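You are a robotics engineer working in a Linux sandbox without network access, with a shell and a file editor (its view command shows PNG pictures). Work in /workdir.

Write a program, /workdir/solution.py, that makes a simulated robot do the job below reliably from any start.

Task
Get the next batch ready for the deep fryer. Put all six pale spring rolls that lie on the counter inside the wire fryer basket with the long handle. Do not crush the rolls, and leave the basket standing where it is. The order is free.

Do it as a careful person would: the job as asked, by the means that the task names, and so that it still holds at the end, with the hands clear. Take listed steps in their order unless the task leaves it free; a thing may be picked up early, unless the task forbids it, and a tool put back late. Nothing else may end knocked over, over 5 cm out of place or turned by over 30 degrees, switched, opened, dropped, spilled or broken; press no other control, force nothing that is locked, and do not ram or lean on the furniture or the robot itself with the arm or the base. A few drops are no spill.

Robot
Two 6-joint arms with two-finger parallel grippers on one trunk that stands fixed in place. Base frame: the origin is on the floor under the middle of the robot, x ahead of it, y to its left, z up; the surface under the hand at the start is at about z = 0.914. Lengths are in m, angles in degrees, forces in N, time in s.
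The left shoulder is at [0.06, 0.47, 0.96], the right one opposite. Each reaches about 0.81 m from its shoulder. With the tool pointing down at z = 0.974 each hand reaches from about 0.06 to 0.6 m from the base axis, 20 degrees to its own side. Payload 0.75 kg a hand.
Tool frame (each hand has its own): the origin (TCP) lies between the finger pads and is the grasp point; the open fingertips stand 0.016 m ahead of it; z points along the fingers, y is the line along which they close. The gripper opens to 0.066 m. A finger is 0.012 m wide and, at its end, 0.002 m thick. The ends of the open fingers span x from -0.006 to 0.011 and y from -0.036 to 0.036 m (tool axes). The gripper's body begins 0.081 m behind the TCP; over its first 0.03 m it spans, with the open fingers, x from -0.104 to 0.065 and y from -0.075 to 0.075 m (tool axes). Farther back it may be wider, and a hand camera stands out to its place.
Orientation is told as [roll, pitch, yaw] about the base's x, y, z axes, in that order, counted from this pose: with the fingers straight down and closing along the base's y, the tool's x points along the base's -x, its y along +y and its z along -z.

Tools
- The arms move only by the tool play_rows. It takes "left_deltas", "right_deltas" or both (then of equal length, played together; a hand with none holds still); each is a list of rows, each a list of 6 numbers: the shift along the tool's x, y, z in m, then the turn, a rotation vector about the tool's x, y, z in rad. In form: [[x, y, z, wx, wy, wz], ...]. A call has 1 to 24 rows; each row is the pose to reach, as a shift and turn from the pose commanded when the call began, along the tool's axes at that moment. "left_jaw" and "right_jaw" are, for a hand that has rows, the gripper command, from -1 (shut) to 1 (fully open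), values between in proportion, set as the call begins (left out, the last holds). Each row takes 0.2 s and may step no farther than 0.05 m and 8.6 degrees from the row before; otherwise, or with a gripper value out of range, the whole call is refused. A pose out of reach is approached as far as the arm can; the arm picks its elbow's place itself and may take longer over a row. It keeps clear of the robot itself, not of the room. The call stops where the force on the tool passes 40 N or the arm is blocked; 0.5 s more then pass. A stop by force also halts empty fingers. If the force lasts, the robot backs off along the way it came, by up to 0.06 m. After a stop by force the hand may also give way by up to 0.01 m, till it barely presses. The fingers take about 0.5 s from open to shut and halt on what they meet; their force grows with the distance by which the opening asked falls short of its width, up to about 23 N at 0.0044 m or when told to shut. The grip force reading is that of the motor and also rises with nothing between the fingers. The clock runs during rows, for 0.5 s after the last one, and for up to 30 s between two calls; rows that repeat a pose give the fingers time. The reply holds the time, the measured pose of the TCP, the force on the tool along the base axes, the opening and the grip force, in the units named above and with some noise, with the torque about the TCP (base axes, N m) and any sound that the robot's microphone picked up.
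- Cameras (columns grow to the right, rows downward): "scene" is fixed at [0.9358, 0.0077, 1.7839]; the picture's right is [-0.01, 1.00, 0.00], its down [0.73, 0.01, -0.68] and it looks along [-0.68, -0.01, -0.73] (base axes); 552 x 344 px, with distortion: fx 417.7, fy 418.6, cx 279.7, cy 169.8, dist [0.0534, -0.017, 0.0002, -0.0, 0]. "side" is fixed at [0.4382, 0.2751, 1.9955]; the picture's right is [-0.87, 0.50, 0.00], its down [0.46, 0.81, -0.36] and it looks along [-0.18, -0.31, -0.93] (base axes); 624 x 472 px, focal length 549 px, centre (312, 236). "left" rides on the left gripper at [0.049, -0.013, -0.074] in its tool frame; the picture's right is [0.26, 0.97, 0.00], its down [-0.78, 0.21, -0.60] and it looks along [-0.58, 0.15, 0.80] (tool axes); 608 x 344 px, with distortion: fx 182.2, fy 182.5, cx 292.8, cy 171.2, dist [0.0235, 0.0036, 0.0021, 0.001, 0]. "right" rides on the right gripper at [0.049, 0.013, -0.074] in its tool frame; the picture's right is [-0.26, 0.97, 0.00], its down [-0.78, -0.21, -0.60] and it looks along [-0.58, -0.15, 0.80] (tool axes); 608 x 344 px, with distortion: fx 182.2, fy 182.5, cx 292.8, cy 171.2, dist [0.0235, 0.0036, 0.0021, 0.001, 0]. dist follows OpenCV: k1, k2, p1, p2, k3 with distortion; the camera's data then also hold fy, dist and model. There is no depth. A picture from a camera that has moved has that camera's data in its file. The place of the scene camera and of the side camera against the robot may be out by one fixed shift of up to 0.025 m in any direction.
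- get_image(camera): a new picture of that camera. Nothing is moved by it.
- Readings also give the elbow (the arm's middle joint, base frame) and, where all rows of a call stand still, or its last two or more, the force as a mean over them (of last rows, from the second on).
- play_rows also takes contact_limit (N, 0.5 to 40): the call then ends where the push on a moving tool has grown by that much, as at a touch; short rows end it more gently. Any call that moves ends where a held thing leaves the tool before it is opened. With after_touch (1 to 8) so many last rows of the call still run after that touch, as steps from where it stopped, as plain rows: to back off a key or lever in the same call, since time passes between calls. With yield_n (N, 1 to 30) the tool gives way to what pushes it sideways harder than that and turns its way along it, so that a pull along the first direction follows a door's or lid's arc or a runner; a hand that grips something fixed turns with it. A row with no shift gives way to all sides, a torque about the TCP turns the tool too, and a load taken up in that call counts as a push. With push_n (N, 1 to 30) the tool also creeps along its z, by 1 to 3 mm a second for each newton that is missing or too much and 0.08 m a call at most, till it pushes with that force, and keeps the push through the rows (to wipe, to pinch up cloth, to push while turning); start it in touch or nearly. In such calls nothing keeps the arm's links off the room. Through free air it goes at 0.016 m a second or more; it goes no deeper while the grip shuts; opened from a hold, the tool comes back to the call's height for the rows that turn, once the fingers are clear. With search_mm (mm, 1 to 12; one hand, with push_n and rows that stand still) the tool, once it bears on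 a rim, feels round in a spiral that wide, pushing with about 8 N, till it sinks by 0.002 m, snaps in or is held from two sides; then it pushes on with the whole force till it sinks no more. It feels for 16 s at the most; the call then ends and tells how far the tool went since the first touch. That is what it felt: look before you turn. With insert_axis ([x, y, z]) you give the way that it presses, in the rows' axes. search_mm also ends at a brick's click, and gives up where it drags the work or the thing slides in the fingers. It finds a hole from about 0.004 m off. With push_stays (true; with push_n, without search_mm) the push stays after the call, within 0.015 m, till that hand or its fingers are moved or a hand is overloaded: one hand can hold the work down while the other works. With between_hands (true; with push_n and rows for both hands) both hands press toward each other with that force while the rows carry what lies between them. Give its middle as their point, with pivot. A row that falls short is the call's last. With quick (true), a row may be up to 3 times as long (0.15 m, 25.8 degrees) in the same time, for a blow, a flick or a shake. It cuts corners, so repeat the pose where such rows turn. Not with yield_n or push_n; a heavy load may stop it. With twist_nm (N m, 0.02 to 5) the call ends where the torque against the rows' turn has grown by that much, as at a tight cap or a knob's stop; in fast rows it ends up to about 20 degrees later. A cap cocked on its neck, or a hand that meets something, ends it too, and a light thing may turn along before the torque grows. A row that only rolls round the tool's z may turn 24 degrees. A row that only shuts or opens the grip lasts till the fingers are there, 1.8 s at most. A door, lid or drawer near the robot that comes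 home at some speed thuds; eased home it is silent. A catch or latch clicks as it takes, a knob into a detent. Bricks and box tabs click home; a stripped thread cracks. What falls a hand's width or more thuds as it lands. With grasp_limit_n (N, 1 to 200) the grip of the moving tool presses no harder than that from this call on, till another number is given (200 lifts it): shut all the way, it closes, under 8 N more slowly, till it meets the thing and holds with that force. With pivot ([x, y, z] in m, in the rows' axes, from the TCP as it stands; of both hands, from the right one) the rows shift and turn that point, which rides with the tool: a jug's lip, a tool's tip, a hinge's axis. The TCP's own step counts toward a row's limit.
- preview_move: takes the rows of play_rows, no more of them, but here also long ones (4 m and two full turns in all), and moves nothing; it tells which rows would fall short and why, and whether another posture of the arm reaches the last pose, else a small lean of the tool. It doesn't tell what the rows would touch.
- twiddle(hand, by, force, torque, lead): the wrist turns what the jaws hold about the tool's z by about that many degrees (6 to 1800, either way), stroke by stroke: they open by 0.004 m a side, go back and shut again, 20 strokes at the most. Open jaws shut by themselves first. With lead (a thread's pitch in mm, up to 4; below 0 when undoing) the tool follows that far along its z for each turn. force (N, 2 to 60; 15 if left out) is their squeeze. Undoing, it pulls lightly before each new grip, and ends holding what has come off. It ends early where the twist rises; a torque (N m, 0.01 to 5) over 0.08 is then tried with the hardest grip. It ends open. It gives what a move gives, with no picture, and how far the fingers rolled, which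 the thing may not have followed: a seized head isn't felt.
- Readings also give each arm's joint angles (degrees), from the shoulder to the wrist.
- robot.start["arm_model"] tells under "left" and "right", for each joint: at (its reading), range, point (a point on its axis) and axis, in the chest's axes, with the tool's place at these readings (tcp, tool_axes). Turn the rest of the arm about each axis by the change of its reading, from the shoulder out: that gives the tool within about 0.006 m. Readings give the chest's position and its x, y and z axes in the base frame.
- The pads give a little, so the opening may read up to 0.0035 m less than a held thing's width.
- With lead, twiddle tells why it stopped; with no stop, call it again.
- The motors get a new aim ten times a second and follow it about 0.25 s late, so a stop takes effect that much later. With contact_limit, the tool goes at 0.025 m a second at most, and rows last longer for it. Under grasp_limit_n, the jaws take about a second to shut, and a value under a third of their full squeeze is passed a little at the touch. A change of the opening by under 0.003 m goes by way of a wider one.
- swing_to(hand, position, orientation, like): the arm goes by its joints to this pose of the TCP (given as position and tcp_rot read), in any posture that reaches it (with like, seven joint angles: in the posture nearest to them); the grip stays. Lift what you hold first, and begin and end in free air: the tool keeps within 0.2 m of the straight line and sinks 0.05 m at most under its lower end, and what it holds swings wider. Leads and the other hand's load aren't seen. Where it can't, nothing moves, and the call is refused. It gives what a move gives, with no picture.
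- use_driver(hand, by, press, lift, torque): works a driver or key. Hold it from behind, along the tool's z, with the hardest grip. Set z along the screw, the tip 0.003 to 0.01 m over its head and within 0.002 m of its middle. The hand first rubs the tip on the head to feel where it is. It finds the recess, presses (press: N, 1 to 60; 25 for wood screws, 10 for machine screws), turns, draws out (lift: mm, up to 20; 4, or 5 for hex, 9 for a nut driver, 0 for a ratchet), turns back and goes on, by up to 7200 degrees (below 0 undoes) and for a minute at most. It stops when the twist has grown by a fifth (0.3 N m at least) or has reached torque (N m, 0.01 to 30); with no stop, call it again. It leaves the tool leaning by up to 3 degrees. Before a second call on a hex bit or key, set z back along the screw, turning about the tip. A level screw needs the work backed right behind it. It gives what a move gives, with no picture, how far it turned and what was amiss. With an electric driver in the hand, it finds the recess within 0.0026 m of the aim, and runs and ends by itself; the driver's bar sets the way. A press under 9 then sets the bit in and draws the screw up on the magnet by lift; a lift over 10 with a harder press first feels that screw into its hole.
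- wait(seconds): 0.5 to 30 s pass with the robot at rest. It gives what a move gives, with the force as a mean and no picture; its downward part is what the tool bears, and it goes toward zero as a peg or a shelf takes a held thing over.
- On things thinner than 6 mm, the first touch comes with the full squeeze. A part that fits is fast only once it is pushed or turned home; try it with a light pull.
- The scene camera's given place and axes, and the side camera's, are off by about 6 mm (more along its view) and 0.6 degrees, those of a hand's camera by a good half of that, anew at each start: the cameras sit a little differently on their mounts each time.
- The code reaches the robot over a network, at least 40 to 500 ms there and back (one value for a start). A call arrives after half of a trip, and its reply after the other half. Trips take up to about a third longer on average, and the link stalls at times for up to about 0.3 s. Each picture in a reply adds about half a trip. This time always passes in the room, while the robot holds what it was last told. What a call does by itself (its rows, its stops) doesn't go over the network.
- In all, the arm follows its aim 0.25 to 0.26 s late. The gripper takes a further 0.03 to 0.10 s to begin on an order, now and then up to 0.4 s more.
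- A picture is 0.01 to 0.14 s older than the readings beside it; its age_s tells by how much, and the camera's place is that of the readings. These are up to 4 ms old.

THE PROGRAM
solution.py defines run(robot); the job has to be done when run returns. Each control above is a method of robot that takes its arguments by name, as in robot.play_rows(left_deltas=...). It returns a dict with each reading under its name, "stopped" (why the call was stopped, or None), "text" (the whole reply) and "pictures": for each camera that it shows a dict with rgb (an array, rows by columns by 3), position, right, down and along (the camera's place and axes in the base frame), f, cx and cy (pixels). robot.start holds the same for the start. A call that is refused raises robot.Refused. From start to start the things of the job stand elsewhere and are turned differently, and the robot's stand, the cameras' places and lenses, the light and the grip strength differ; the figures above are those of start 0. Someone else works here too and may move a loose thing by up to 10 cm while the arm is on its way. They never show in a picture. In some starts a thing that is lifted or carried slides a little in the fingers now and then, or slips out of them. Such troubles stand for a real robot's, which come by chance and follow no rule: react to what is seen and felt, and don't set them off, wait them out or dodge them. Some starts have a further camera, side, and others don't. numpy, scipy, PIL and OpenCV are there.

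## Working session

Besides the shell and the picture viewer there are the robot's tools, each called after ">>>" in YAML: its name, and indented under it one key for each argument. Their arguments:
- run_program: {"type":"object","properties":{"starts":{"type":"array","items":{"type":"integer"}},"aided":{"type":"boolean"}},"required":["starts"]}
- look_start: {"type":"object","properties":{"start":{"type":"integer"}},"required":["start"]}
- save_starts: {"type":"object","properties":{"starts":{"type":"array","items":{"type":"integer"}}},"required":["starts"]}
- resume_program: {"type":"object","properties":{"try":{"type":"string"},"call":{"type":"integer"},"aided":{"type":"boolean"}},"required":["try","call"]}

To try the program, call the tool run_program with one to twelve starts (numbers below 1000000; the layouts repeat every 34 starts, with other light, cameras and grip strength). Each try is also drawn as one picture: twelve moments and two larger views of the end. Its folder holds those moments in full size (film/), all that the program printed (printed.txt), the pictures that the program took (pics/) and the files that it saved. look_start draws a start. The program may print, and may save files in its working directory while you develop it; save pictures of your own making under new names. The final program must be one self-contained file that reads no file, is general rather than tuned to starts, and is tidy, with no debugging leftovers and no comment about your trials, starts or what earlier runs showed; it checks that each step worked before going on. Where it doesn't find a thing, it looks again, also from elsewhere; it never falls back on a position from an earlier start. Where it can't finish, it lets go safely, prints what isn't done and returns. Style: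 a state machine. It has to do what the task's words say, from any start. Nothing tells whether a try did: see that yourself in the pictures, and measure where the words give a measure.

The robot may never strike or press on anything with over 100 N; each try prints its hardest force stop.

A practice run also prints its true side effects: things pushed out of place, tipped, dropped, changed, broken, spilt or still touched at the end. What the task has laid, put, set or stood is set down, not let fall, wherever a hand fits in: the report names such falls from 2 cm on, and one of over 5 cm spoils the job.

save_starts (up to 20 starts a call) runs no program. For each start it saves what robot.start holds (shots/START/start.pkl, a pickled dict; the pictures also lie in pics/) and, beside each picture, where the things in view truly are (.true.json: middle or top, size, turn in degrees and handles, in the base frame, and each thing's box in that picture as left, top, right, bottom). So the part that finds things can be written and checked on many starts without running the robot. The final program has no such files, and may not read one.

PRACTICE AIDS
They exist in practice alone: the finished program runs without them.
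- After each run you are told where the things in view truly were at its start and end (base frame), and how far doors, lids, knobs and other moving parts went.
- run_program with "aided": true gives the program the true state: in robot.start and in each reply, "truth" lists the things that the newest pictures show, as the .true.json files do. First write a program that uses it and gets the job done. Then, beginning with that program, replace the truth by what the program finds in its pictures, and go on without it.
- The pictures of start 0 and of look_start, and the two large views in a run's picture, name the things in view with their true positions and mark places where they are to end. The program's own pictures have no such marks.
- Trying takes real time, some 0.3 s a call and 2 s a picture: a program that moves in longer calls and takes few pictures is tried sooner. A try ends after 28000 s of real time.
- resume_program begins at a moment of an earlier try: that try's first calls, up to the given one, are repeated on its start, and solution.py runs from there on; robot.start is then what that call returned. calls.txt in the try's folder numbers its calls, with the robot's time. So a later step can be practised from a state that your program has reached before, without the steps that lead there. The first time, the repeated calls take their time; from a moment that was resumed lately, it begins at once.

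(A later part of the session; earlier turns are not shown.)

>>> run_program:
  starts: [0]
  aided: true

```text
start 0: the program ran to its end; ended at 427 s after 227 calls; force stops 0; side effects: spring roll broken; spring roll broken; spring roll broken; picture: runs/011_start0/film.png
truly, at the start (base frame, m): spring roll middle [0.406, -0.195, 0.926], turned 57.0 degrees; fryer basket top [0.419, -0.004, 0.918], turned 85.0 degrees; spring roll middle [0.42, -0.318, 0.925], turned 104.0 degrees; spring roll middle [0.319, -0.335, 0.926], turned -108.0 degrees; spring roll middle [0.476, 0.185, 0.926], turned -94.0 degrees; spring roll middle [0.294, 0.172, 0.926], turned -79.0 degrees; spring roll middle [0.405, 0.216, 0.927], turned -127.0 degrees; tea towel middle [0.399, 0.41, 0.917], its own corners [[0.304, 0.272, 0.915], [0.31, 0.271, 0.917], [0.31, 0.281, 0.918], [0.307, 0.283, 0.919]], 26% lying open; trivet middle [0.44, 0.72, 0.923], turned -90.0 degrees; raw chicken nugget middle [0.6, -0.47, 0.933], turned -89.0 degrees; kitchen scale tare button middle [0.569, 0.275, 0.933], slid to -0.0 (shut 0.0, open 0.002); raw chicken nugget middle [0.642, -0.436, 0.933], turned 94.0 degrees; raw chicken nugget middle [0.642, -0.504, 0.933], turned -93.0 degrees; dinner plate middle [0.665, -0.47, 0.926], turned -90.0 degrees; kitchen scale middle [0.655, 0.33, 0.923], turned -90.0 degrees
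truly, at the end (base frame, m): spring roll middle [0.405, -0.194, 0.925], turned 57.0 degrees; fryer basket top [0.428, -0.004, 0.918], turned 85.0 degrees; spring roll middle [0.408, -0.002, 0.93], turned 86.0 degrees; spring roll middle [0.374, 0.001, 0.93], turned 85.0 degrees; spring roll middle [0.434, 0.009, 0.93], turned -94.0 degrees; spring roll middle [0.462, -0.005, 0.932], turned -94.0 degrees; spring roll middle [0.491, -0.013, 0.931], turned 86.0 degrees; tea towel middle [0.399, 0.41, 0.917], its own corners [[0.304, 0.272, 0.915], [0.31, 0.271, 0.917], [0.31, 0.281, 0.918], [0.307, 0.283, 0.919]], 26% lying open; trivet middle [0.44, 0.72, 0.923], turned -90.0 degrees; raw chicken nugget middle [0.6, -0.47, 0.933], turned -89.0 degrees; kitchen scale tare button middle [0.569, 0.275, 0.933], slid to -0.0 (shut 0.0, open 0.002); raw chicken nugget middle [0.642, -0.504, 0.933], turned -93.0 degrees; raw chicken nugget middle [0.642, -0.436, 0.933], turned 94.0 degrees; dinner plate middle [0.665, -0.47, 0.926], turned -90.0 degrees
truly, parts that move: kitchen scale tare button slides from 0 (shut) to 2 (open) mm: -0 at the start, -0 to -0 on the way, -0 at the end
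lag [-0.03, -0.04, 1.85, 0.06, -0.83, -0.21] F [ -8.5 -12.4  -3. ] w 0.0168
      nudge -5: z 6.1 lag [-0.07, -0.32, 1.85, 0.14, -0.77, -0.26] F [ -8.2 -11.3  -1.4] w 0.0168
      nudge -5: z -0.4 lag [-0.03, 0.06, 1.43, 0.05, -0.48, -0.27] F [-11.7 -16.7  -3.9] w 0.0168
      nudge -5: z -4.8 lag [-0.03, -0.13, 1.68, 0.06, -0.67, -0.18] F [-12.8 -18.3  -4.1] w 0.0168
      nudge -5: z -7.6 lag [-0.03, -0.13, 1.27, -0.04, -0.59, -0.19] F [-15.3 -21.1  -3.1] w 0.0168
      nudge -5: z -9.3 lag [-0.1, 0.31, -0.17, -0.06, 0.35, -0.31] F [-18.5 -26.2  -2.2] w 0.0165
      jaw 0.042 -> 0.0414 0.0 N
      follow 204 err mm [ -0.8  -0.7 -10.3] dq [-0.1  0.5  1.   0.2 -0.4 -0.1] F 39
      jaw 0.066 -> 0.0657 0.0 N
CHOOSE  (call 207, t=396)
    waiting ['413,-196,57(0.75)']
    laid ['along -11 across -7 z 2 yaw 1 tilt 29', 'along 2 across -9 z 0 yaw 2 tilt 3', 'along -4 across 4 z -17 yaw 1 tilt 29', 'along -8 across -4 z 0 yaw 0 tilt 0', 'along -3 across 3 z -18 yaw 2 tilt 2']
    plan right [ 413.1 -196.2] [ 37.4   8.4  90.3  -0.2 -13.    3.   17.4  -6.2] cost,gap,fall,strain [35.9 19.9 12.8  0. ]
APPROACH  (call 209, t=396)
    sight True [ 412. -190.  926.] 56 score 0.75 true-mine along -8 across 2 z 0 yaw 1 tilt 0
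    way [ 0.   0.  62.   0.  17.4 -6.2] [ 1.1 39.1]
GRIP 25
GRASP  (call 211, t=402)
      follow 216 err mm [ 0.2  1.  -0.7] dq [ 0.1  0.2 -0.2  0.   0.1  0.1] F 7
      jaw 0.000 -> 0.0141 22.2 N
      jaw 0.062 -> 0.0621 0.0 N
      jaw 0.066 -> 0.0660 0.0 N
CHOOSE  (call 220, t=417)
    waiting ['412,-190,56(0.75)']
    laid ['along -11 across -7 z 2 yaw 1 tilt 29', 'along 2 across -9 z 0 yaw 2 tilt 3', 'along -4 across 4 z -17 yaw 1 tilt 29', 'along -8 across -4 z 0 yaw 0 tilt 0', 'along -3 across 3 z -18 yaw 2 tilt 2']
    plan right [ 412. -190.] [21.  -1.8 90.1 -0.4 -6.5  3.   5.7 14.4] cost,gap,fall,strain [35.7 22.1  8.9  0. ]
APPROACH  (call 222, t=417)
    sight False [ 412. -190.  926.] 56 score 0.75 true-mine along -7 across 4 z -1 yaw 1 tilt 3
    way [ 0.   0.  62.   0.   5.7 14.4] [ 1.4 23.8]
CHOOSE  (call 224, t=422)
    waiting ['412,-190,56(0.75)']
    laid ['along -11 across -7 z 2 yaw 1 tilt 29', 'along 2 across -9 z 0 yaw 2 tilt 3', 'along -4 across 4 z -17 yaw 1 tilt 29', 'along -8 across -4 z 0 yaw 0 tilt 0', 'along -3 across 3 z -18 yaw 2 tilt 2']
    plan right [ 412. -190.] [21.  -1.8 90.1 -0.4 -6.5  3.   5.7 14.4] cost,gap,fall,strain [35.7 22.1  8.9  0. ]
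FINISH  (call 226, t=422)
5 of 6 rolls were laid in the basket.
```

```bash
cd /workdir; grep "nudge\|GRIP\|jaw 0.000\|laid\|place" runs/011_start0/printed.txt | cut -c1-260
```

```text
GRIP 6
      jaw 0.000 -> 0.0273 6.0 N
    place [ 46.5  -7.9 -89.7  -6.9  19.8   3.   10.7   0. ] pinch [14.4 -0.   3.3] cost,gap,fall,strain [ 9.3 18.   8.6  0. ]
      nudge -5: z 25.8 lag [-0.03, -0.43, 1.95, 0.0, -0.88, 0.09] F [ 2.6 -3.1  5.3] w 0.0255
      nudge -5: z 18.6 lag [-0.04, -0.06, 1.59, -0.17, -0.69, 0.13] F [-6.1  6.7  0.7] w 0.0255
      nudge -5: z 10.5 lag [-0.01, 0.45, 1.08, -0.13, -0.32, 0.22] F [-14.3  17.2  -3.4] w 0.0255
      nudge -5: z 5.2 lag [-0.01, 0.7, 0.63, -0.12, -0.01, 0.33] F [-16.2  20.2  -4.5] w 0.0255
      nudge -5: z 0.8 lag [-0.02, 0.54, 0.79, 0.12, -0.09, -0.05] F [-10.   12.8  -1.8] w 0.0255
      nudge -5: z -1.1 lag [0.01, 0.33, 0.67, 0.15, -0.07, -0.11] F [-5.9  7.1  0.6] w 0.0255
      nudge -5: z -5.9 lag [0.01, 0.06, 1.17, 0.02, -0.45, -0.07] F [-5.7  7.1  1.4] w 0.0255
      nudge -5: z -6.0 lag [0.06, -0.5, 1.48, -0.1, -0.86, 0.02] F [-0.5  0.2  7. ] w 0.0255
    laid ['along -4 across -2 z 1 yaw 3 tilt 0']
GRIP 8
      jaw 0.000 -> 0.0237 5.9 N
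    place [  1.5  11.6  89.9  -2.5  -0.6   3.  -16.    0. ] pinch [ 4.9 -0.   6.6] cost,gap,fall,strain [12.  17.5  5.   0. ]
      nudge -5: z 19.6 lag [0.23, 0.44, 0.53, 0.02, -0.04, 0.14] F [-11.8  13.5  -3.3] w 0.0222
      nudge -5: z 16.5 lag [0.23, 0.18, 0.68, 0.03, -0.28, 0.18] F [ 3.6 -3.   5.6] w 0.0222
      nudge -5: z 8.9 lag [0.17, 0.51, 0.47, 0.06, 0.01, -0.0] F [-13.6  15.3  -4. ] w 0.0222
      nudge -5: z 3.1 lag [0.17, 0.49, 0.65, -0.03, -0.08, -0.02] F [-9.6 10.8 -1.2] w 0.0222
      nudge -5: z 0.6 lag [0.17, 0.14, 0.84, -0.01, -0.12, 0.01] F [-1.8  2.6  3.1] w 0.0222
      nudge -5: z -4.4 lag [0.17, -0.27, 1.63, 0.0, -1.0, 0.03] F [ 3.  -2.6  5.1] w 0.0222
      nudge -5: z -6.2 lag [0.17, 0.26, -0.02, 0.03, 0.22, 0.14] F [-15.3  17.9  -0.9] w 0.0219
      nudge -5: z -6.3 lag [0.19, -0.3, 0.13, 0.03, 0.14, 0.16] F [0.6 1.2 9.8] w 0.0216
    laid ['along -3 across 3 z 1 yaw 3 tilt 0', 'along -2 across -1 z 0 yaw 1 tilt 2']
GRIP 10
      jaw 0.000 -> 0.0252 7.0 N
    place [ 36.   -1.  -89.1   0.1  30.1   3.    3.5   0. ] pinch [6.3 0.  5.8] cost,gap,fall,strain [15.1 18.9  6.4  0. ]
      nudge -5: z 29.1 lag [0.19, 0.21, 0.51, -0.16, 0.0, 0.02] F [ 0.5 -0.4  4.3] w 0.0228
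      nudge -5: z 23.9 lag [0.07, -0.08, 1.13, 0.14, -0.26, -0.21] F [ 2.5 -3.   5.3] w 0.0228
      nudge -5: z 18.1 lag [0.07, -0.09, 1.17, -0.13, -0.15, -0.2] F [-0.3  0.6  3.6] w 0.0228
      nudge -5: z 10.1 lag [0.1, 0.23, 1.06, -0.21, -0.12, -0.17] F [-7.8 12.2 -1.1] w 0.0228
      nudge -5: z 7.1 lag [0.08, -0.04, 1.24, -0.17, -0.28, -0.16] F [-4.2  7.2  1.2] w 0.0228
      nudge -5: z -0.0 lag [0.08, 0.19, 1.16, -0.16, -0.25, -0.16] F [-8.2 12.6 -0.7] w 0.0228
      nudge -5: z -3.9 lag [0.08, 0.1, 1.13, -0.18, -0.31, -0.19] F [-1.4  2.   3. ] w 0.0228
      nudge -5: z -6.9 lag [0.09, 0.02, 0.94, -0.17, -0.33, -0.08] F [-3.7  5.7  3.5] w 0.0228
    laid ['along -2 across 7 z 1 yaw 1 tilt 0', 'along -1 across 8 z 0 yaw 1 tilt 2', 'along -0 across -13 z -17 yaw 1 tilt 38']
    laid ['along -2 across 7 z 1 yaw 1 tilt 0', 'along -1 across 8 z 0 yaw 1 tilt 2', 'along -0 across -13 z -17 yaw 1 tilt 38']
GRIP 13
      jaw 0.000 -> 0.0237 12.0 N
    place [-44.   -7.4 -89.7  -1.7 -15.3   4.   -1.7   0. ] pinch [21.3 -0.   7.6] cost,gap,fall,strain [16.  18.1  5.4  0. ]
      nudge -5: z 17.9 lag [-0.02, 0.49, 0.56, -0.11, -0.06, -0.16] F [-16.6 -20.6  -6.5] w 0.0186
      nudge -5: z 13.4 lag [-0.02, 0.83, -0.16, -0.07, 0.3, -0.2] F [-13.1 -16.3  -4.2] w 0.0186
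      nudge -5: z 8.6 lag [-0.05, 0.37, 0.64, -0.11, -0.37, -0.18] F [ 0.  -0.4  2.8] w 0.0186
      nudge -5: z 3.0 lag [-0.03, 0.84, -0.08, -0.15, 0.39, -0.11] F [-17.  -20.5  -5.9] w 0.0186
      nudge -5: z -1.6 lag [-0.04, 0.65, 0.24, -0.08, 0.37, -0.13] F [-17.  -21.   -5.2] w 0.0186
      nudge -5: z -5.4 lag [-0.0, 0.35, 0.56, -0.1, 0.03, -0.07] F [ -8.5 -11.4  -0.3] w 0.0186
      nudge -5: z -5.9 lag [0.01, 0.06, 0.2, -0.1, 0.14, -0.03] F [ 8.3  8.8 11.9] w 0.0186
      nudge -5: z -5.7 lag [-0.01, -0.53, 0.27, -0.05, 0.05, -0.07] F [ -8.3 -11.    6. ] w 0.0180
    laid ['along -5 across 14 z 1 yaw 1 tilt 0', 'along 0 across 2 z 0 yaw 1 tilt 2', 'along -3 across -6 z -17 yaw 1 tilt 38', 'along -7 across -2 z 0 yaw 0 tilt 0']
GRIP 17
      jaw 0.000 -> 0.0210 11.4 N
    place [-10.6   3.2  90.    0.1  -3.1   3.    2.5   0. ] pinch [-10.8  -0.    7.3] cost,gap,fall,strain [19.1 18.5  6.2  0. ]
      nudge -5: z 21.7 lag [-0.02, 0.59, -0.01, 0.14, 0.27, -0.28] F [-4.8 -6.4  0.8] w 0.0168
      nudge -5: z 15.5 lag [-0.05, 0.19, 0.99, 0.17, -0.46, -0.31] F [-1.8 -2.4  2.1] w 0.0168
      nudge -5: z 8.2 lag [-0.03, -0.04, 1.85, 0.06, -0.83, -0.21] F [ -8.5 -12.4  -3. ] w 0.0168
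      nudge -5: z 6.1 lag [-0.07, -0.32, 1.85, 0.14, -0.77, -0.26] F [ -8.2 -11.3  -1.4] w 0.0168
      nudge -5: z -0.4 lag [-0.03, 0.06, 1.43, 0.05, -0.48, -0.27] F [-11.7 -16.7  -3.9] w 0.0168
      nudge -5: z -4.8 lag [-0.03, -0.13, 1.68, 0.06, -0.67, -0.18] F [-12.8 -18.3  -4.1] w 0.0168
      nudge -5: z -7.6 lag [-0.03, -0.13, 1.27, -0.04, -0.59, -0.19] F [-15.3 -21.1  -3.1] w 0.0168
      nudge -5: z -9.3 lag [-0.1, 0.31, -0.17, -0.06, 0.35, -0.31] F [-18.5 -26.2  -2.2] w 0.0165
    laid ['along -11 across -7 z 2 yaw 1 tilt 29', 'along 2 across -9 z 0 yaw 2 tilt 3', 'along -4 across 4 z -17 yaw 1 tilt 29', 'along -8 across -4 z 0 yaw 0 tilt 0', 'along -3 across 3 z -18 yaw 2 tilt 2']
GRIP 25
      jaw 0.000 -> 0.0141 22.2 N
    laid ['along -11 across -7 z 2 yaw 1 tilt 29', 'along 2 across -9 z 0 yaw 2 tilt 3', 'along -4 across 4 z -17 yaw 1 tilt 29', 'along -8 across -4 z 0 yaw 0 tilt 0', 'along -3 across 3 z -18 yaw 2 tilt 2']
    laid ['along -11 across -7 z 2 yaw 1 tilt 29', 'along 2 across -9 z 0 yaw 2 tilt 3', 'along -4 across 4 z -17 yaw 1 tilt 29', 'along -8 across -4 z 0 yaw 0 tilt 0', 'along -3 across 3 z -18 yaw 2 tilt 2']
5 of 6 rolls were laid in the basket.
```

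```bash
cd /workdir && ls && ls dev && wc -l dev/*.py
```

```text
dev
pics
runs
shots
solution.py
start0
arm.py
basket_meas.py
build.py
c.png
c0.png
c1.png
c18.png
c19.png
c2.png
c8.png
debug.py
fit0.pkl
fit18.pkl
fit8.pkl
gprof.py
head.py
lib.py
m_left.png
m_right.png
main.py
o1.txt
o2.txt
plan.py
s0.png
s1.png
s2.png
sets.pkl
sheet.py
show.py
t_dry.py
t_feas.py
t_feat.py
t_feat2.py
t_fit.py
t_fric.py
t_glob.py
t_mask.py
t_model.py
t_model2.py
t_model3.py
t_rolls.py
t_sim.py
t_tips.py
t_train.py
vision.py
x_force.py
  190 dev/arm.py
   23 dev/basket_meas.py
   18 dev/build.py
   72 dev/debug.py
   20 dev/gprof.py
   44 dev/head.py
   44 dev/lib.py
  253 dev/main.py
  238 dev/plan.py
   18 dev/sheet.py
    9 dev/show.py
   12 dev/t_dry.py
   35 dev/t_feas.py
   13 dev/t_feat.py
   11 dev/t_feat2.py
   24 dev/t_fit.py
   19 dev/t_fric.py
   18 dev/t_glob.py
   13 dev/t_mask.py
   32 dev/t_model.py
   22 dev/t_model2.py
   29 dev/t_model3.py
   28 dev/t_rolls.py
   31 dev/t_sim.py
   28 dev/t_tips.py
   30 dev/t_train.py
  372 dev/vision.py
    6 dev/x_force.py
 1652 total
```

```bash
cd /workdir && cat dev/vision.py
```

```text
import cv2
import numpy as np
from scipy.interpolate import RegularGridInterpolator
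from scipy.spatial.transform import Rotation

COUNTER_Z = 0.914
ROLL_LENGTH, ROLL_WIDTH, ROLL_HEIGHT = 0.098, 0.030, 0.024
ROLL_Z = COUNTER_Z + ROLL_HEIGHT / 2
HALF = np.array([0.112, 0.087])
RIM_H, FLOOR_H = 0.105, 0.004
GRIP_FROM, GRIP_TO, GRIP_H = 0.21, 0.318, 0.153


def turn(axis, degrees):
    return Rotation.from_euler(axis, degrees, degrees=True).as_matrix()


def sample(image, uv, outside=0.0):
    """Bilinear values of an image at pixel places uv[..., 2]."""
    flat = np.ascontiguousarray(uv, np.float32).reshape(-1, 2)
    count = len(flat)
    flat = np.vstack([flat, np.zeros((-count % 1024, 2), np.float32)]).reshape(-1, 1024, 2)
    values = cv2.remap(image, flat, None, cv2.INTER_LINEAR,
                       borderMode=cv2.BORDER_CONSTANT, borderValue=(outside,) * 4)
    return values.reshape((-1,) + image.shape[2:])[:count].reshape(uv.shape[:-1] + image.shape[2:])


def blur(image, sigma):
    return cv2.GaussianBlur(image, (0, 0), sigma)


def ramp(value, zero, one):
    return np.clip((value - zero) / (one - zero), 0, 1)


def over(value, limit):
    return np.maximum(value - limit, 0)


class Basket:
    """Where the basket stands; its own x axis points to the handle."""

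    def __init__(self, x, y, heading):
        self.origin, self.heading, self.axes = np.array([x, y, COUNTER_Z]), heading, turn("z", heading)

    def local(self, points):
        return (points - self.origin) @ self.axes

    def world(self, points):
        return points @ self.axes.T + self.origin

    def inside(self, points):
        return (np.abs(self.local(points)[..., :2]) < HALF).all(-1)

    def gap(self, points):
        """How far points are from its walls and its handle."""
        x, y, z = np.moveaxis(self.local(points).astype(np.float32), -1, 0)
        y = np.abs(y)
        du, dv = np.abs(x) - float(HALF[0]), y - float(HALF[1])
        flat = over(du, 0) ** 2 + over(dv, 0) ** 2 + np.minimum(np.maximum(du, dv), 0) ** 2
        wall = np.sqrt(flat + over(z, RIM_H) ** 2) - 0.003
        handle = over(np.abs(x - 0.217), 0.103) ** 2 + over(y, 0.027) ** 2 + over(np.abs(z - 0.125), 0.037) ** 2
        hooks = over(np.abs(x - 0.128), 0.014) ** 2 + over(y, 0.056) ** 2 + over(np.abs(z - 0.07), 0.02) ** 2
        return np.minimum(wall, np.sqrt(np.minimum(handle, hooks)))


class Roll:
    """A roll's middle and the direction that it lies along."""

    def __init__(self, centre, heading, score=1.0):
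        self.centre, self.heading, self.score = np.array(centre, float), float(heading), score
        self.along = np.array([np.cos(np.radians(heading)), np.sin(np.radians(heading)), 0.0])

    def distance(self, points):
        """Level distance of points from its axis."""
        offset = points[..., :2] - self.centre[:2]
        along = np.clip(offset @ self.along[:2], -0.036, 0.036)
        return np.linalg.norm(offset - along[..., None] * self.along[:2], axis=-1)

    def top(self, points):
        """Height of its upper side at these places, or zero beside it."""
        share = 1 - (self.distance(points) / (ROLL_WIDTH / 2)) ** 2
        return np.where(share > 0, self.centre[2] + ROLL_HEIGHT / 2 * np.sqrt(np.abs(share)), 0)


class View:
    """A picture, its camera, and how light and how yellow each pixel is against the counter."""

    def __init__(self, picture):
        self.position = np.array(picture["position"], float)
        self.axes = np.array([picture["right"], picture["down"], picture["along"]], float)
        self.focal = np.array([picture["f"], picture.get("fy", picture["f"])], float)
        self.centre = np.array([picture["cx"], picture["cy"]], float)
        self.dist = np.array(picture.get("dist", np.zeros(5)), float)
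        log = np.log(blur(picture["rgb"].astype(np.float32), 0.7) + 4)
        light = (log[..., 0] + log[..., 1]) / 2
        yellow = light - log[..., 2]
        level = np.percentile(light, 85)
        bright = (light > level - 0.35) & (yellow < 0.6)
        counts, edges = np.histogram(yellow[bright], np.arange(-0.3, 0.6, 0.01))
        tint = edges[np.argmax(np.convolve(counts, [1, 2, 3, 2, 1], "same"))] + 0.005
        self.shade, self.rough = light - level, blur(np.abs(light - blur(light, 1.5)), 2.5)
        bare = ((self.shade > -0.6) & (self.rough < 0.03) & (np.abs(yellow - tint + 0.02) < 0.07)).astype(np.float32)
        weight = blur(bare, 22) + 0.01
        red = log[..., 0] - log[..., 1]
        red = red - (blur(bare * red, 22) + 0.01 * np.median(red[bright])) / weight
        self.yellow = yellow - (blur(bare * yellow, 22) + 0.01 * tint) / weight
        self.light = light - (blur(bare * light, 22) + 0.01 * level) / weight
        self.yellow, self.light = self.yellow.astype(np.float32), self.light.astype(np.float32)
        dark = cv2.morphologyEx((self.light < -1.3).astype(np.uint8), cv2.MORPH_OPEN, np.ones((5, 5)))
        self.open = 1 - cv2.dilate(dark, np.ones((5, 5))).astype(np.float32)
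        self.cues = np.dstack([np.clip(self.light, -1.4, 0.3), np.clip(self.yellow, -0.03, 0.45),
                               np.ones_like(self.open)]) * self.open[..., None]
        self.pastry = (ramp(self.yellow, 0.03, 0.1) * ramp(blur(self.yellow, 1.2), 0.52, 0.42)
                       * ramp(self.light, -1.0, -0.6) * ramp(red - 0.3 * self.yellow, 0.08, 0.03))

    def pixels(self, local):
        """Pixel places of points given in the camera's own axes."""
        depth = np.maximum(local[..., 2], 1e-3)
        x, y = np.clip(local[..., 0] / depth, -3, 3), np.clip(local[..., 1] / depth, -3, 3)
        k1, k2, p1, p2, k3 = self.dist
        r2 = x * x + y * y
        gain = 1 + r2 * (k1 + r2 * (k2 + r2 * k3))
        gain = np.maximum(gain, 0.8)
        u = x * gain + 2 * p1 * x * y + p2 * (r2 + 2 * x * x)
        v = y * gain + p1 * (r2 + 2 * y * y) + 2 * p2 * x * y
        return np.stack([u, v], -1) * self.focal + self.centre

    def project(self, points):
        return self.pixels((points - self.position) @ self.axes.T)

    def outline(self, points):
        """A mask of the pixels that the hull of these points covers."""
        mask = np.zeros_like(self.open)
        points = points[(points - self.position) @ self.axes[2] > 0.01]
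        if len(points):
            cv2.fillConvexPoly(mask, cv2.convexHull(np.round(self.project(points)).astype(np.int32)), 1)
        return mask

    def basket_outline(self, basket):
        return self.outline(basket.world(np.linspace(*WIRE_ENDS[WIRE_KIND < 3].swapaxes(0, 1), 4).reshape(-1, 3) * 1.03))

    def signs(self, hidden):
        """+1 on pastry, -1 off it, and 0 where the picture is dark or hidden."""
        return (2 * self.pastry - 1) * self.open * (1 - hidden)


def plane(xs, ys, z):
    x, y = np.meshgrid(xs, ys, indexing="ij")
    return np.stack([x, y, np.full_like(x, z)], -1)


def basket_wires():
    """Pieces of the basket's frame: their ends, the side where the mesh is, and their kind."""
    pieces = []

    def add(a, b, inward, kind, parts):
        marks = np.linspace(a, b, parts + 1)
        pieces.extend((marks[k:k + 2], inward, kind) for k in range(parts))

    corners = HALF * [(1, 1), (1, -1), (-1, -1), (-1, 1), (1, 1)]
    for a, b in zip(corners, corners[1:]):
        add([*a, RIM_H], [*b, RIM_H], [0, 0, -1], 0, 4)
        add([*a, 0.002], [*b, 0.002], [*-(a + b), 0], 1, 4)
        add([*a, 0.005], [*a, RIM_H - 0.005], [*-a, 0], 2, 2)
    for side in (-1, 1):
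        add([0.116, 0.025 * side, 0.07], [0.116, 0.025 * side, 0.14], [0, side, 0], 3, 1)
        add([0.122, 0.025 * side, 0.146], [0.18, 0.025 * side, 0.15], [0, side, 0], 3, 1)
    return [np.array(column) for column in zip(*pieces)]


WIRE_ENDS, WIRE_INWARD, WIRE_KIND = basket_wires()
WIRE_CUES = np.array([[-3.0, 36, 10, 6.7, 3.6, -1.9, 1.1, 4.0, -1.9],
                      [-3.1, 50, 44, 12, -1.3, -0.3, 3.1, -1.5, 1.9],
                      [-2.3, 7, 3, 11, -2.4, -3.8, -0.5, 1.2, 0.3],
                      [-2.7, 0, 6, 1.4, 8, -8, -1.5, 3.0, -1.0]])


def wire_cues(view, axes, origin, reach):
    """Per piece and per half pixel to its side: the signs of a wire there, and how much is in sight."""
    rotation, origin = view.axes @ axes, view.axes @ (origin - view.position)
    ends = WIRE_ENDS @ rotation.T + origin
    middle = ends.mean(1)
    uv = view.pixels(ends[:, :1] + (ends[:, 1:] - ends[:, :1]) * np.linspace(0.04, 0.96, 20)[:, None])
    run = uv[:, -1] - uv[:, 0]
    length = np.linalg.norm(run, axis=1) + 1e-6
    facing = np.sign(np.sum(np.cross(middle, ends[:, 1] - ends[:, 0]) * (WIRE_INWARD @ rotation.T), 1))
    normal = run[:, ::-1] * [-1, 1] * (facing / length)[:, None]
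    pad = 30
    offsets = np.arange(-2 * reach - pad, 2 * reach + pad + 1) / 2
    values = sample(view.cues, uv[:, :, None] + normal[:, None, None] * offsets[:, None])
    rough = np.abs(np.diff(values[..., 0], axis=1)).mean(1)
    sums = np.cumsum(np.dstack([rough, values.mean(1)]), 1)
    half = np.round(0.004 * view.focal[0] / np.maximum(middle[:, 2:], 0.01) - 0.5).clip(1, 7).astype(int)
    at, piece = pad + np.arange(4 * reach + 1), np.arange(len(uv))[:, None]

    def window(first, last):
        total = sums[piece, at + last] - sums[piece, at + first - 1]
        return np.moveaxis(total[..., :3] / np.maximum(total[..., 3:], 1e-3), -1, 0), total[..., 3] / (last - first + 1)

    far = half + np.maximum(3 * half, 6)
    (on, a), (inner, b), (outer, c) = window(-half, half), window(half + 1, far), window(-far, -half - 1)
    out_step, in_step = on - outer, on - inner
    rough = np.log(np.array([on[0], inner[0], outer[0]]) + 0.008)
    cues = np.stack([np.ones_like(a), out_step[2], in_step[2], np.abs(out_step[1]), np.abs(in_step[1]),
                     out_step[1] + in_step[1], outer[1] - inner[1], rough[1] - rough[0], rough[1] - rough[2]], -1)
    seen = np.clip(np.minimum(np.minimum(a, b), c) * 2.5 - 1, 0, 1)
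    seen *= (np.minimum(length / 14, 1) * (ends[:, :, 2].min(1) > 0.04))[:, None]
    return cues, seen, normal


def wire_middles(view, axes, origin):
    return view.project(WIRE_ENDS @ axes.T + origin).mean(1)


def wire_strength(view, axes, origin, reach):
    cues, seen, normal = wire_cues(view, axes, origin, reach)
    odds = (cues * WIRE_CUES[WIRE_KIND, None]).sum(-1)
    strength = np.tanh(np.logaddexp(0, odds + 1) / 3) * seen
    return strength.astype(np.float32), seen[:, 2 * reach], normal


def fit_wires(view, pose, spread, start, reach, rng):
    """The parameters for which the basket's frame lies best on the wires in a view, and how much wire that finds.

    pose(parameters) gives the basket's axes and origin; spread is how far the parameters may be
    from zero; the search begins reach pixels to the side of the wires and narrows from there.
    """
    best = start / spread
    while True:
        strength, _, normal = wire_strength(view, *pose(best * spread), reach)
        here = wire_middles(view, *pose(best * spread))
        slope = np.stack([((wire_middles(view, *pose((best + 0.01 * e) * spread)) - here) * normal).sum(1) * 100
                          for e in np.eye(len(best))]) * (strength.max(1) > 0)
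        shown = max(np.count_nonzero(strength.max(1)), 1)
        cover = np.linalg.inv(np.eye(len(best)) + slope @ slope.T * len(best) / shown / (0.5 * reach) ** 2)
        step, piece = np.zeros(len(best)), np.arange(len(strength))
        for soft in np.geomspace(reach / 5, max(reach / 20, 0.3), 10):
            curves = cv2.dilate(strength, np.ones((1, 2 * int(soft) + 1)))
            curves = cv2.GaussianBlur(curves, (0, 1), 1.5 * soft)
            trials = rng.multivariate_normal(step, cover, 2000, method="cholesky")
            index = np.clip(np.round(2 * (trials @ slope + reach)), 0, 4 * reach).astype(int)
            score = curves[piece, index].sum(1) - 0.15 * np.square(trials + best).sum(1)
            elite = trials[np.argsort(-score)[:100]] - step
            cover = 0.3 * cover + 0.7 * elite.T @ elite / len(elite)
            step = step + elite.mean(0)
        best = best + step
        if reach <= 3:
            return best * spread, wire_strength(view, *pose(best * spread), 1)[0].max(1).sum()
        reach = max(int(reach / 2.2), 3)


class Sighting:
    """Where a view shows the basket, which may be turned about a pivot and shifted from where it is expected."""

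    def __init__(self, view, basket, pivot, turns, shifts, rng, tries=4):
        def pose(x):
            swing = Rotation.from_rotvec(x[:3]).as_matrix()
            return swing @ basket.axes, swing @ (basket.origin - pivot) + pivot + x[3:]

        spread = np.r_[np.radians(turns) * np.ones(3), shifts * np.ones(3)]
        near = view.focal[0] / np.linalg.norm(basket.origin + [0, 0, RIM_H / 2] - view.position)
        reach = int(np.clip(2 * near * (spread[3:].max() + 0.2 * spread[:3].max()), 4, 40))
        fits = [fit_wires(view, pose, spread, rng.normal(size=6) * spread * 0.6 * (k > 0), reach // (1 + k % 2), rng)
                for k in range(tries)]
        x = max(fits, key=lambda fit: fit[1])[0]
        fits += [fit_wires(view, pose, spread, x + rng.normal(size=6) * spread * 0.2, max(reach // 4, 4), rng)
                 for _ in range(tries - 1)]
        x, self.found = max(fits, key=lambda fit: fit[1])
        self.view, (self.axes, self.origin) = view, pose(x)
        self.basket = Basket(*self.origin[:2], np.degrees(np.arctan2(self.axes[1, 0], self.axes[0, 0])))
        strength, seen, normal = wire_strength(view, self.axes, self.origin, 1)
        self.share = self.found / max(seen.sum(), 15)
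        self.pieces = strength.max(1) > 0.4
        self.middles, self.normal = wire_middles(view, self.axes, self.origin)[self.pieces], normal[self.pieces]

    def misfit(self, basket, position, axes):
        """By how many pixels the wires would be missed if the basket and the camera stood so."""
        ends = self.view.pixels((basket.world(WIRE_ENDS[self.pieces]) - position) @ axes.T)
        return ((ends.mean(1) - self.middles) * self.normal).sum(1)


def search_basket(view, rng):
    """The best sighting among the places where a view shows mesh in the basket's shape."""
    shade, yellow = blur(view.shade, 1.5), blur(view.yellow, 1.5)
    mesh = (shade > -1.2) * (yellow > -0.03) * (yellow < 0.3) * np.clip((view.rough - 0.008) / 0.012, 0, 1)
    mesh = blur(mesh * np.clip(0.4 - 2 * shade, 0, 1).astype(np.float32), 1.5)
    body = np.array([(u, v, z) for u in np.linspace(-0.105, 0.105, 7) for v in np.linspace(-0.08, 0.08, 5)
                     for z in (0.0, 0.09) if z == 0 or abs(u) > 0.1 or abs(v) > 0.07])
    places = plane(np.arange(0.2, 0.8, 0.0125), np.arange(-0.4, 0.4, 0.0125), COUNTER_Z).reshape(-1, 1, 3)
    guesses = []
    for heading in np.arange(-90, 90, 7.5):
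        score = sample(mesh, view.project(places + body @ turn("z", heading).T), 0.3).mean(1)
        guesses.append((score.max(), *places[score.argmax(), 0, :2], heading))
    guesses = [Basket(*guess[1:]) for guess in sorted(guesses, reverse=True)[:14]]
    best = max((Sighting(view, guess, guess.origin, [0.3, 0.3, 6], 0.015, rng, 1) for guess in guesses),
               key=lambda sighting: sighting.found).basket
    return Sighting(view, best, best.origin, [0.5, 0.5, 2], 0.012, rng)


def grip_darkness(view, origin, heading):
    """How much darker the handle's grip is than what lies beside it."""
    line = np.linspace([GRIP_FROM + 0.01, 0, GRIP_H], [GRIP_TO - 0.01, 0, GRIP_H], 8)
    points = line + np.array([[0, 0, 0], [0, 0.04, 0], [0, -0.04, 0]])[:, None]
    shade = sample(view.shade, view.project(points @ turn("z", heading).T + origin), -0.5)
    return np.mean(np.maximum(shade[1], shade[2]) - shade[0])


def roll_fit(view, signs, poses, height):
    """For rolls at poses [x, y, heading]: the mean sign within their outlines, and just round them."""
    along = np.stack([np.cos(np.radians(poses[:, 2])), np.sin(np.radians(poses[:, 2])), 0 * poses[:, 2]], -1)
    across = along[:, [1, 0, 2]] * [-1, 1, 0]
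    centre = np.column_stack([poses[:, :2], np.full(len(poses), height)])
    ray = (centre - view.position) / (view.position[2] - height)
    long = ROLL_LENGTH / 2 + 0.006 * np.abs((ray * along).sum(1, keepdims=True))
    wide = np.hypot(ROLL_WIDTH / 2, ROLL_HEIGHT / 2 * (ray * across).sum(1, keepdims=True))
    inner = [(a, b) for a in (-0.93, -0.8, -0.55, -0.2, 0.2, 0.55, 0.8, 0.93) for b in (-0.8, -0.45, 0, 0.45, 0.8)]
    outer = [(a, b) for a in (-0.85, -0.5, -0.17, 0.17, 0.5, 0.85) for b in (-1.5, -1.2, 1.2, 1.5)]
    outer += [(a, b) for a in (-1.2, -1.08, 1.08, 1.2) for b in (-0.6, 0, 0.6)]
    spots = np.array(inner + outer) @ np.stack([along * long, across * wide], 1) + centre[:, None]
    values = sample(signs, view.project(spots))
    return values[:, :len(inner)].mean(1), values[:, len(inner):].mean(1)


def find_rolls(view, signs, places, height, rng):
    """Poses and scores of the rolls near these places; signs is +1 on pastry, -1 off it, 0 where hidden."""
    places = places[sample(blur(signs, 1.0), view.project(places)) > 0.2, :2]
    headings = np.arange(0, 180, 15.0)
    poses = np.column_stack([places.repeat(len(headings), 0), np.tile(headings, len(places))])
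    found = []
    if len(poses):
        inner, outer = roll_fit(view, signs, poses, height)
        scores = (inner - outer) / 2 * (inner > 0.15)
    while len(poses) and scores.max() > 0.3:
        pose = poses[scores.argmax()]
        for size in (1.0, 0.6, 0.35):
            trials = pose + rng.normal(size=(300, 3)) * [0.005, 0.005, 8] * size
            inner, outer = roll_fit(view, signs, trials, height)
            pose = trials[np.argsort(outer - inner)[:12]].mean(0)
        inner, outer = roll_fit(view, signs, pose[None], height)
        roll = Roll([*pose[:2], height], pose[2], (inner[0] - outer[0]) / 2 * (inner[0] > 0.3))
        scores[scores.argmax()] = 0
        scores[roll.distance(poses) < 0.02] = 0
        if roll.score > 0.4 and all(other.distance(roll.centre) > 0.02 for other in found):
            found.append(roll)
    return found


class Clutter:
    """A map of where something other than the bare counter or a roll has been seen."""

    CORNER, STEP = np.array([0.1, -0.7]), 0.0025

    def __init__(self):
        self.cells = plane(*(c + self.STEP * np.arange(n) for c, n in zip(self.CORNER, (320, 560))), COUNTER_Z + 0.01)
        self.chart = np.zeros(self.cells.shape[:2], np.uint8)

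    def add(self, view, hidden):
        foreign = (view.light < -0.9) | (view.yellow < -0.15)
        uv, ray = view.project(self.cells), view.position - self.cells
        known = (sample(1 - hidden, uv) > 0.99) & (np.linalg.norm(ray[..., :2], axis=-1) < 1.2 * ray[..., 2])
        known &= ray @ view.axes[2] < 0
        self.chart[known] = sample(foreign.astype(np.float32), uv)[known] > 0.5

    def crowding(self, rolls):
        """A function that tells how deep points lie within the clutter or these rolls, a margin included."""
        taken = cv2.morphologyEx(self.chart, cv2.MORPH_CLOSE, np.ones((7, 7)))
        for roll in rolls:
            taken |= roll.distance(self.cells) < ROLL_WIDTH / 2
        inward, outward = (cv2.distanceTransform(mask, cv2.DIST_L2, 3) for mask in (taken, 1 - taken))
        depth = np.clip((inward - outward) * self.STEP + 0.004, 0, 0.018).astype(np.float32)
        return lambda points: sample(depth, (points[..., 1::-1] - self.CORNER[::-1]) / self.STEP)
```

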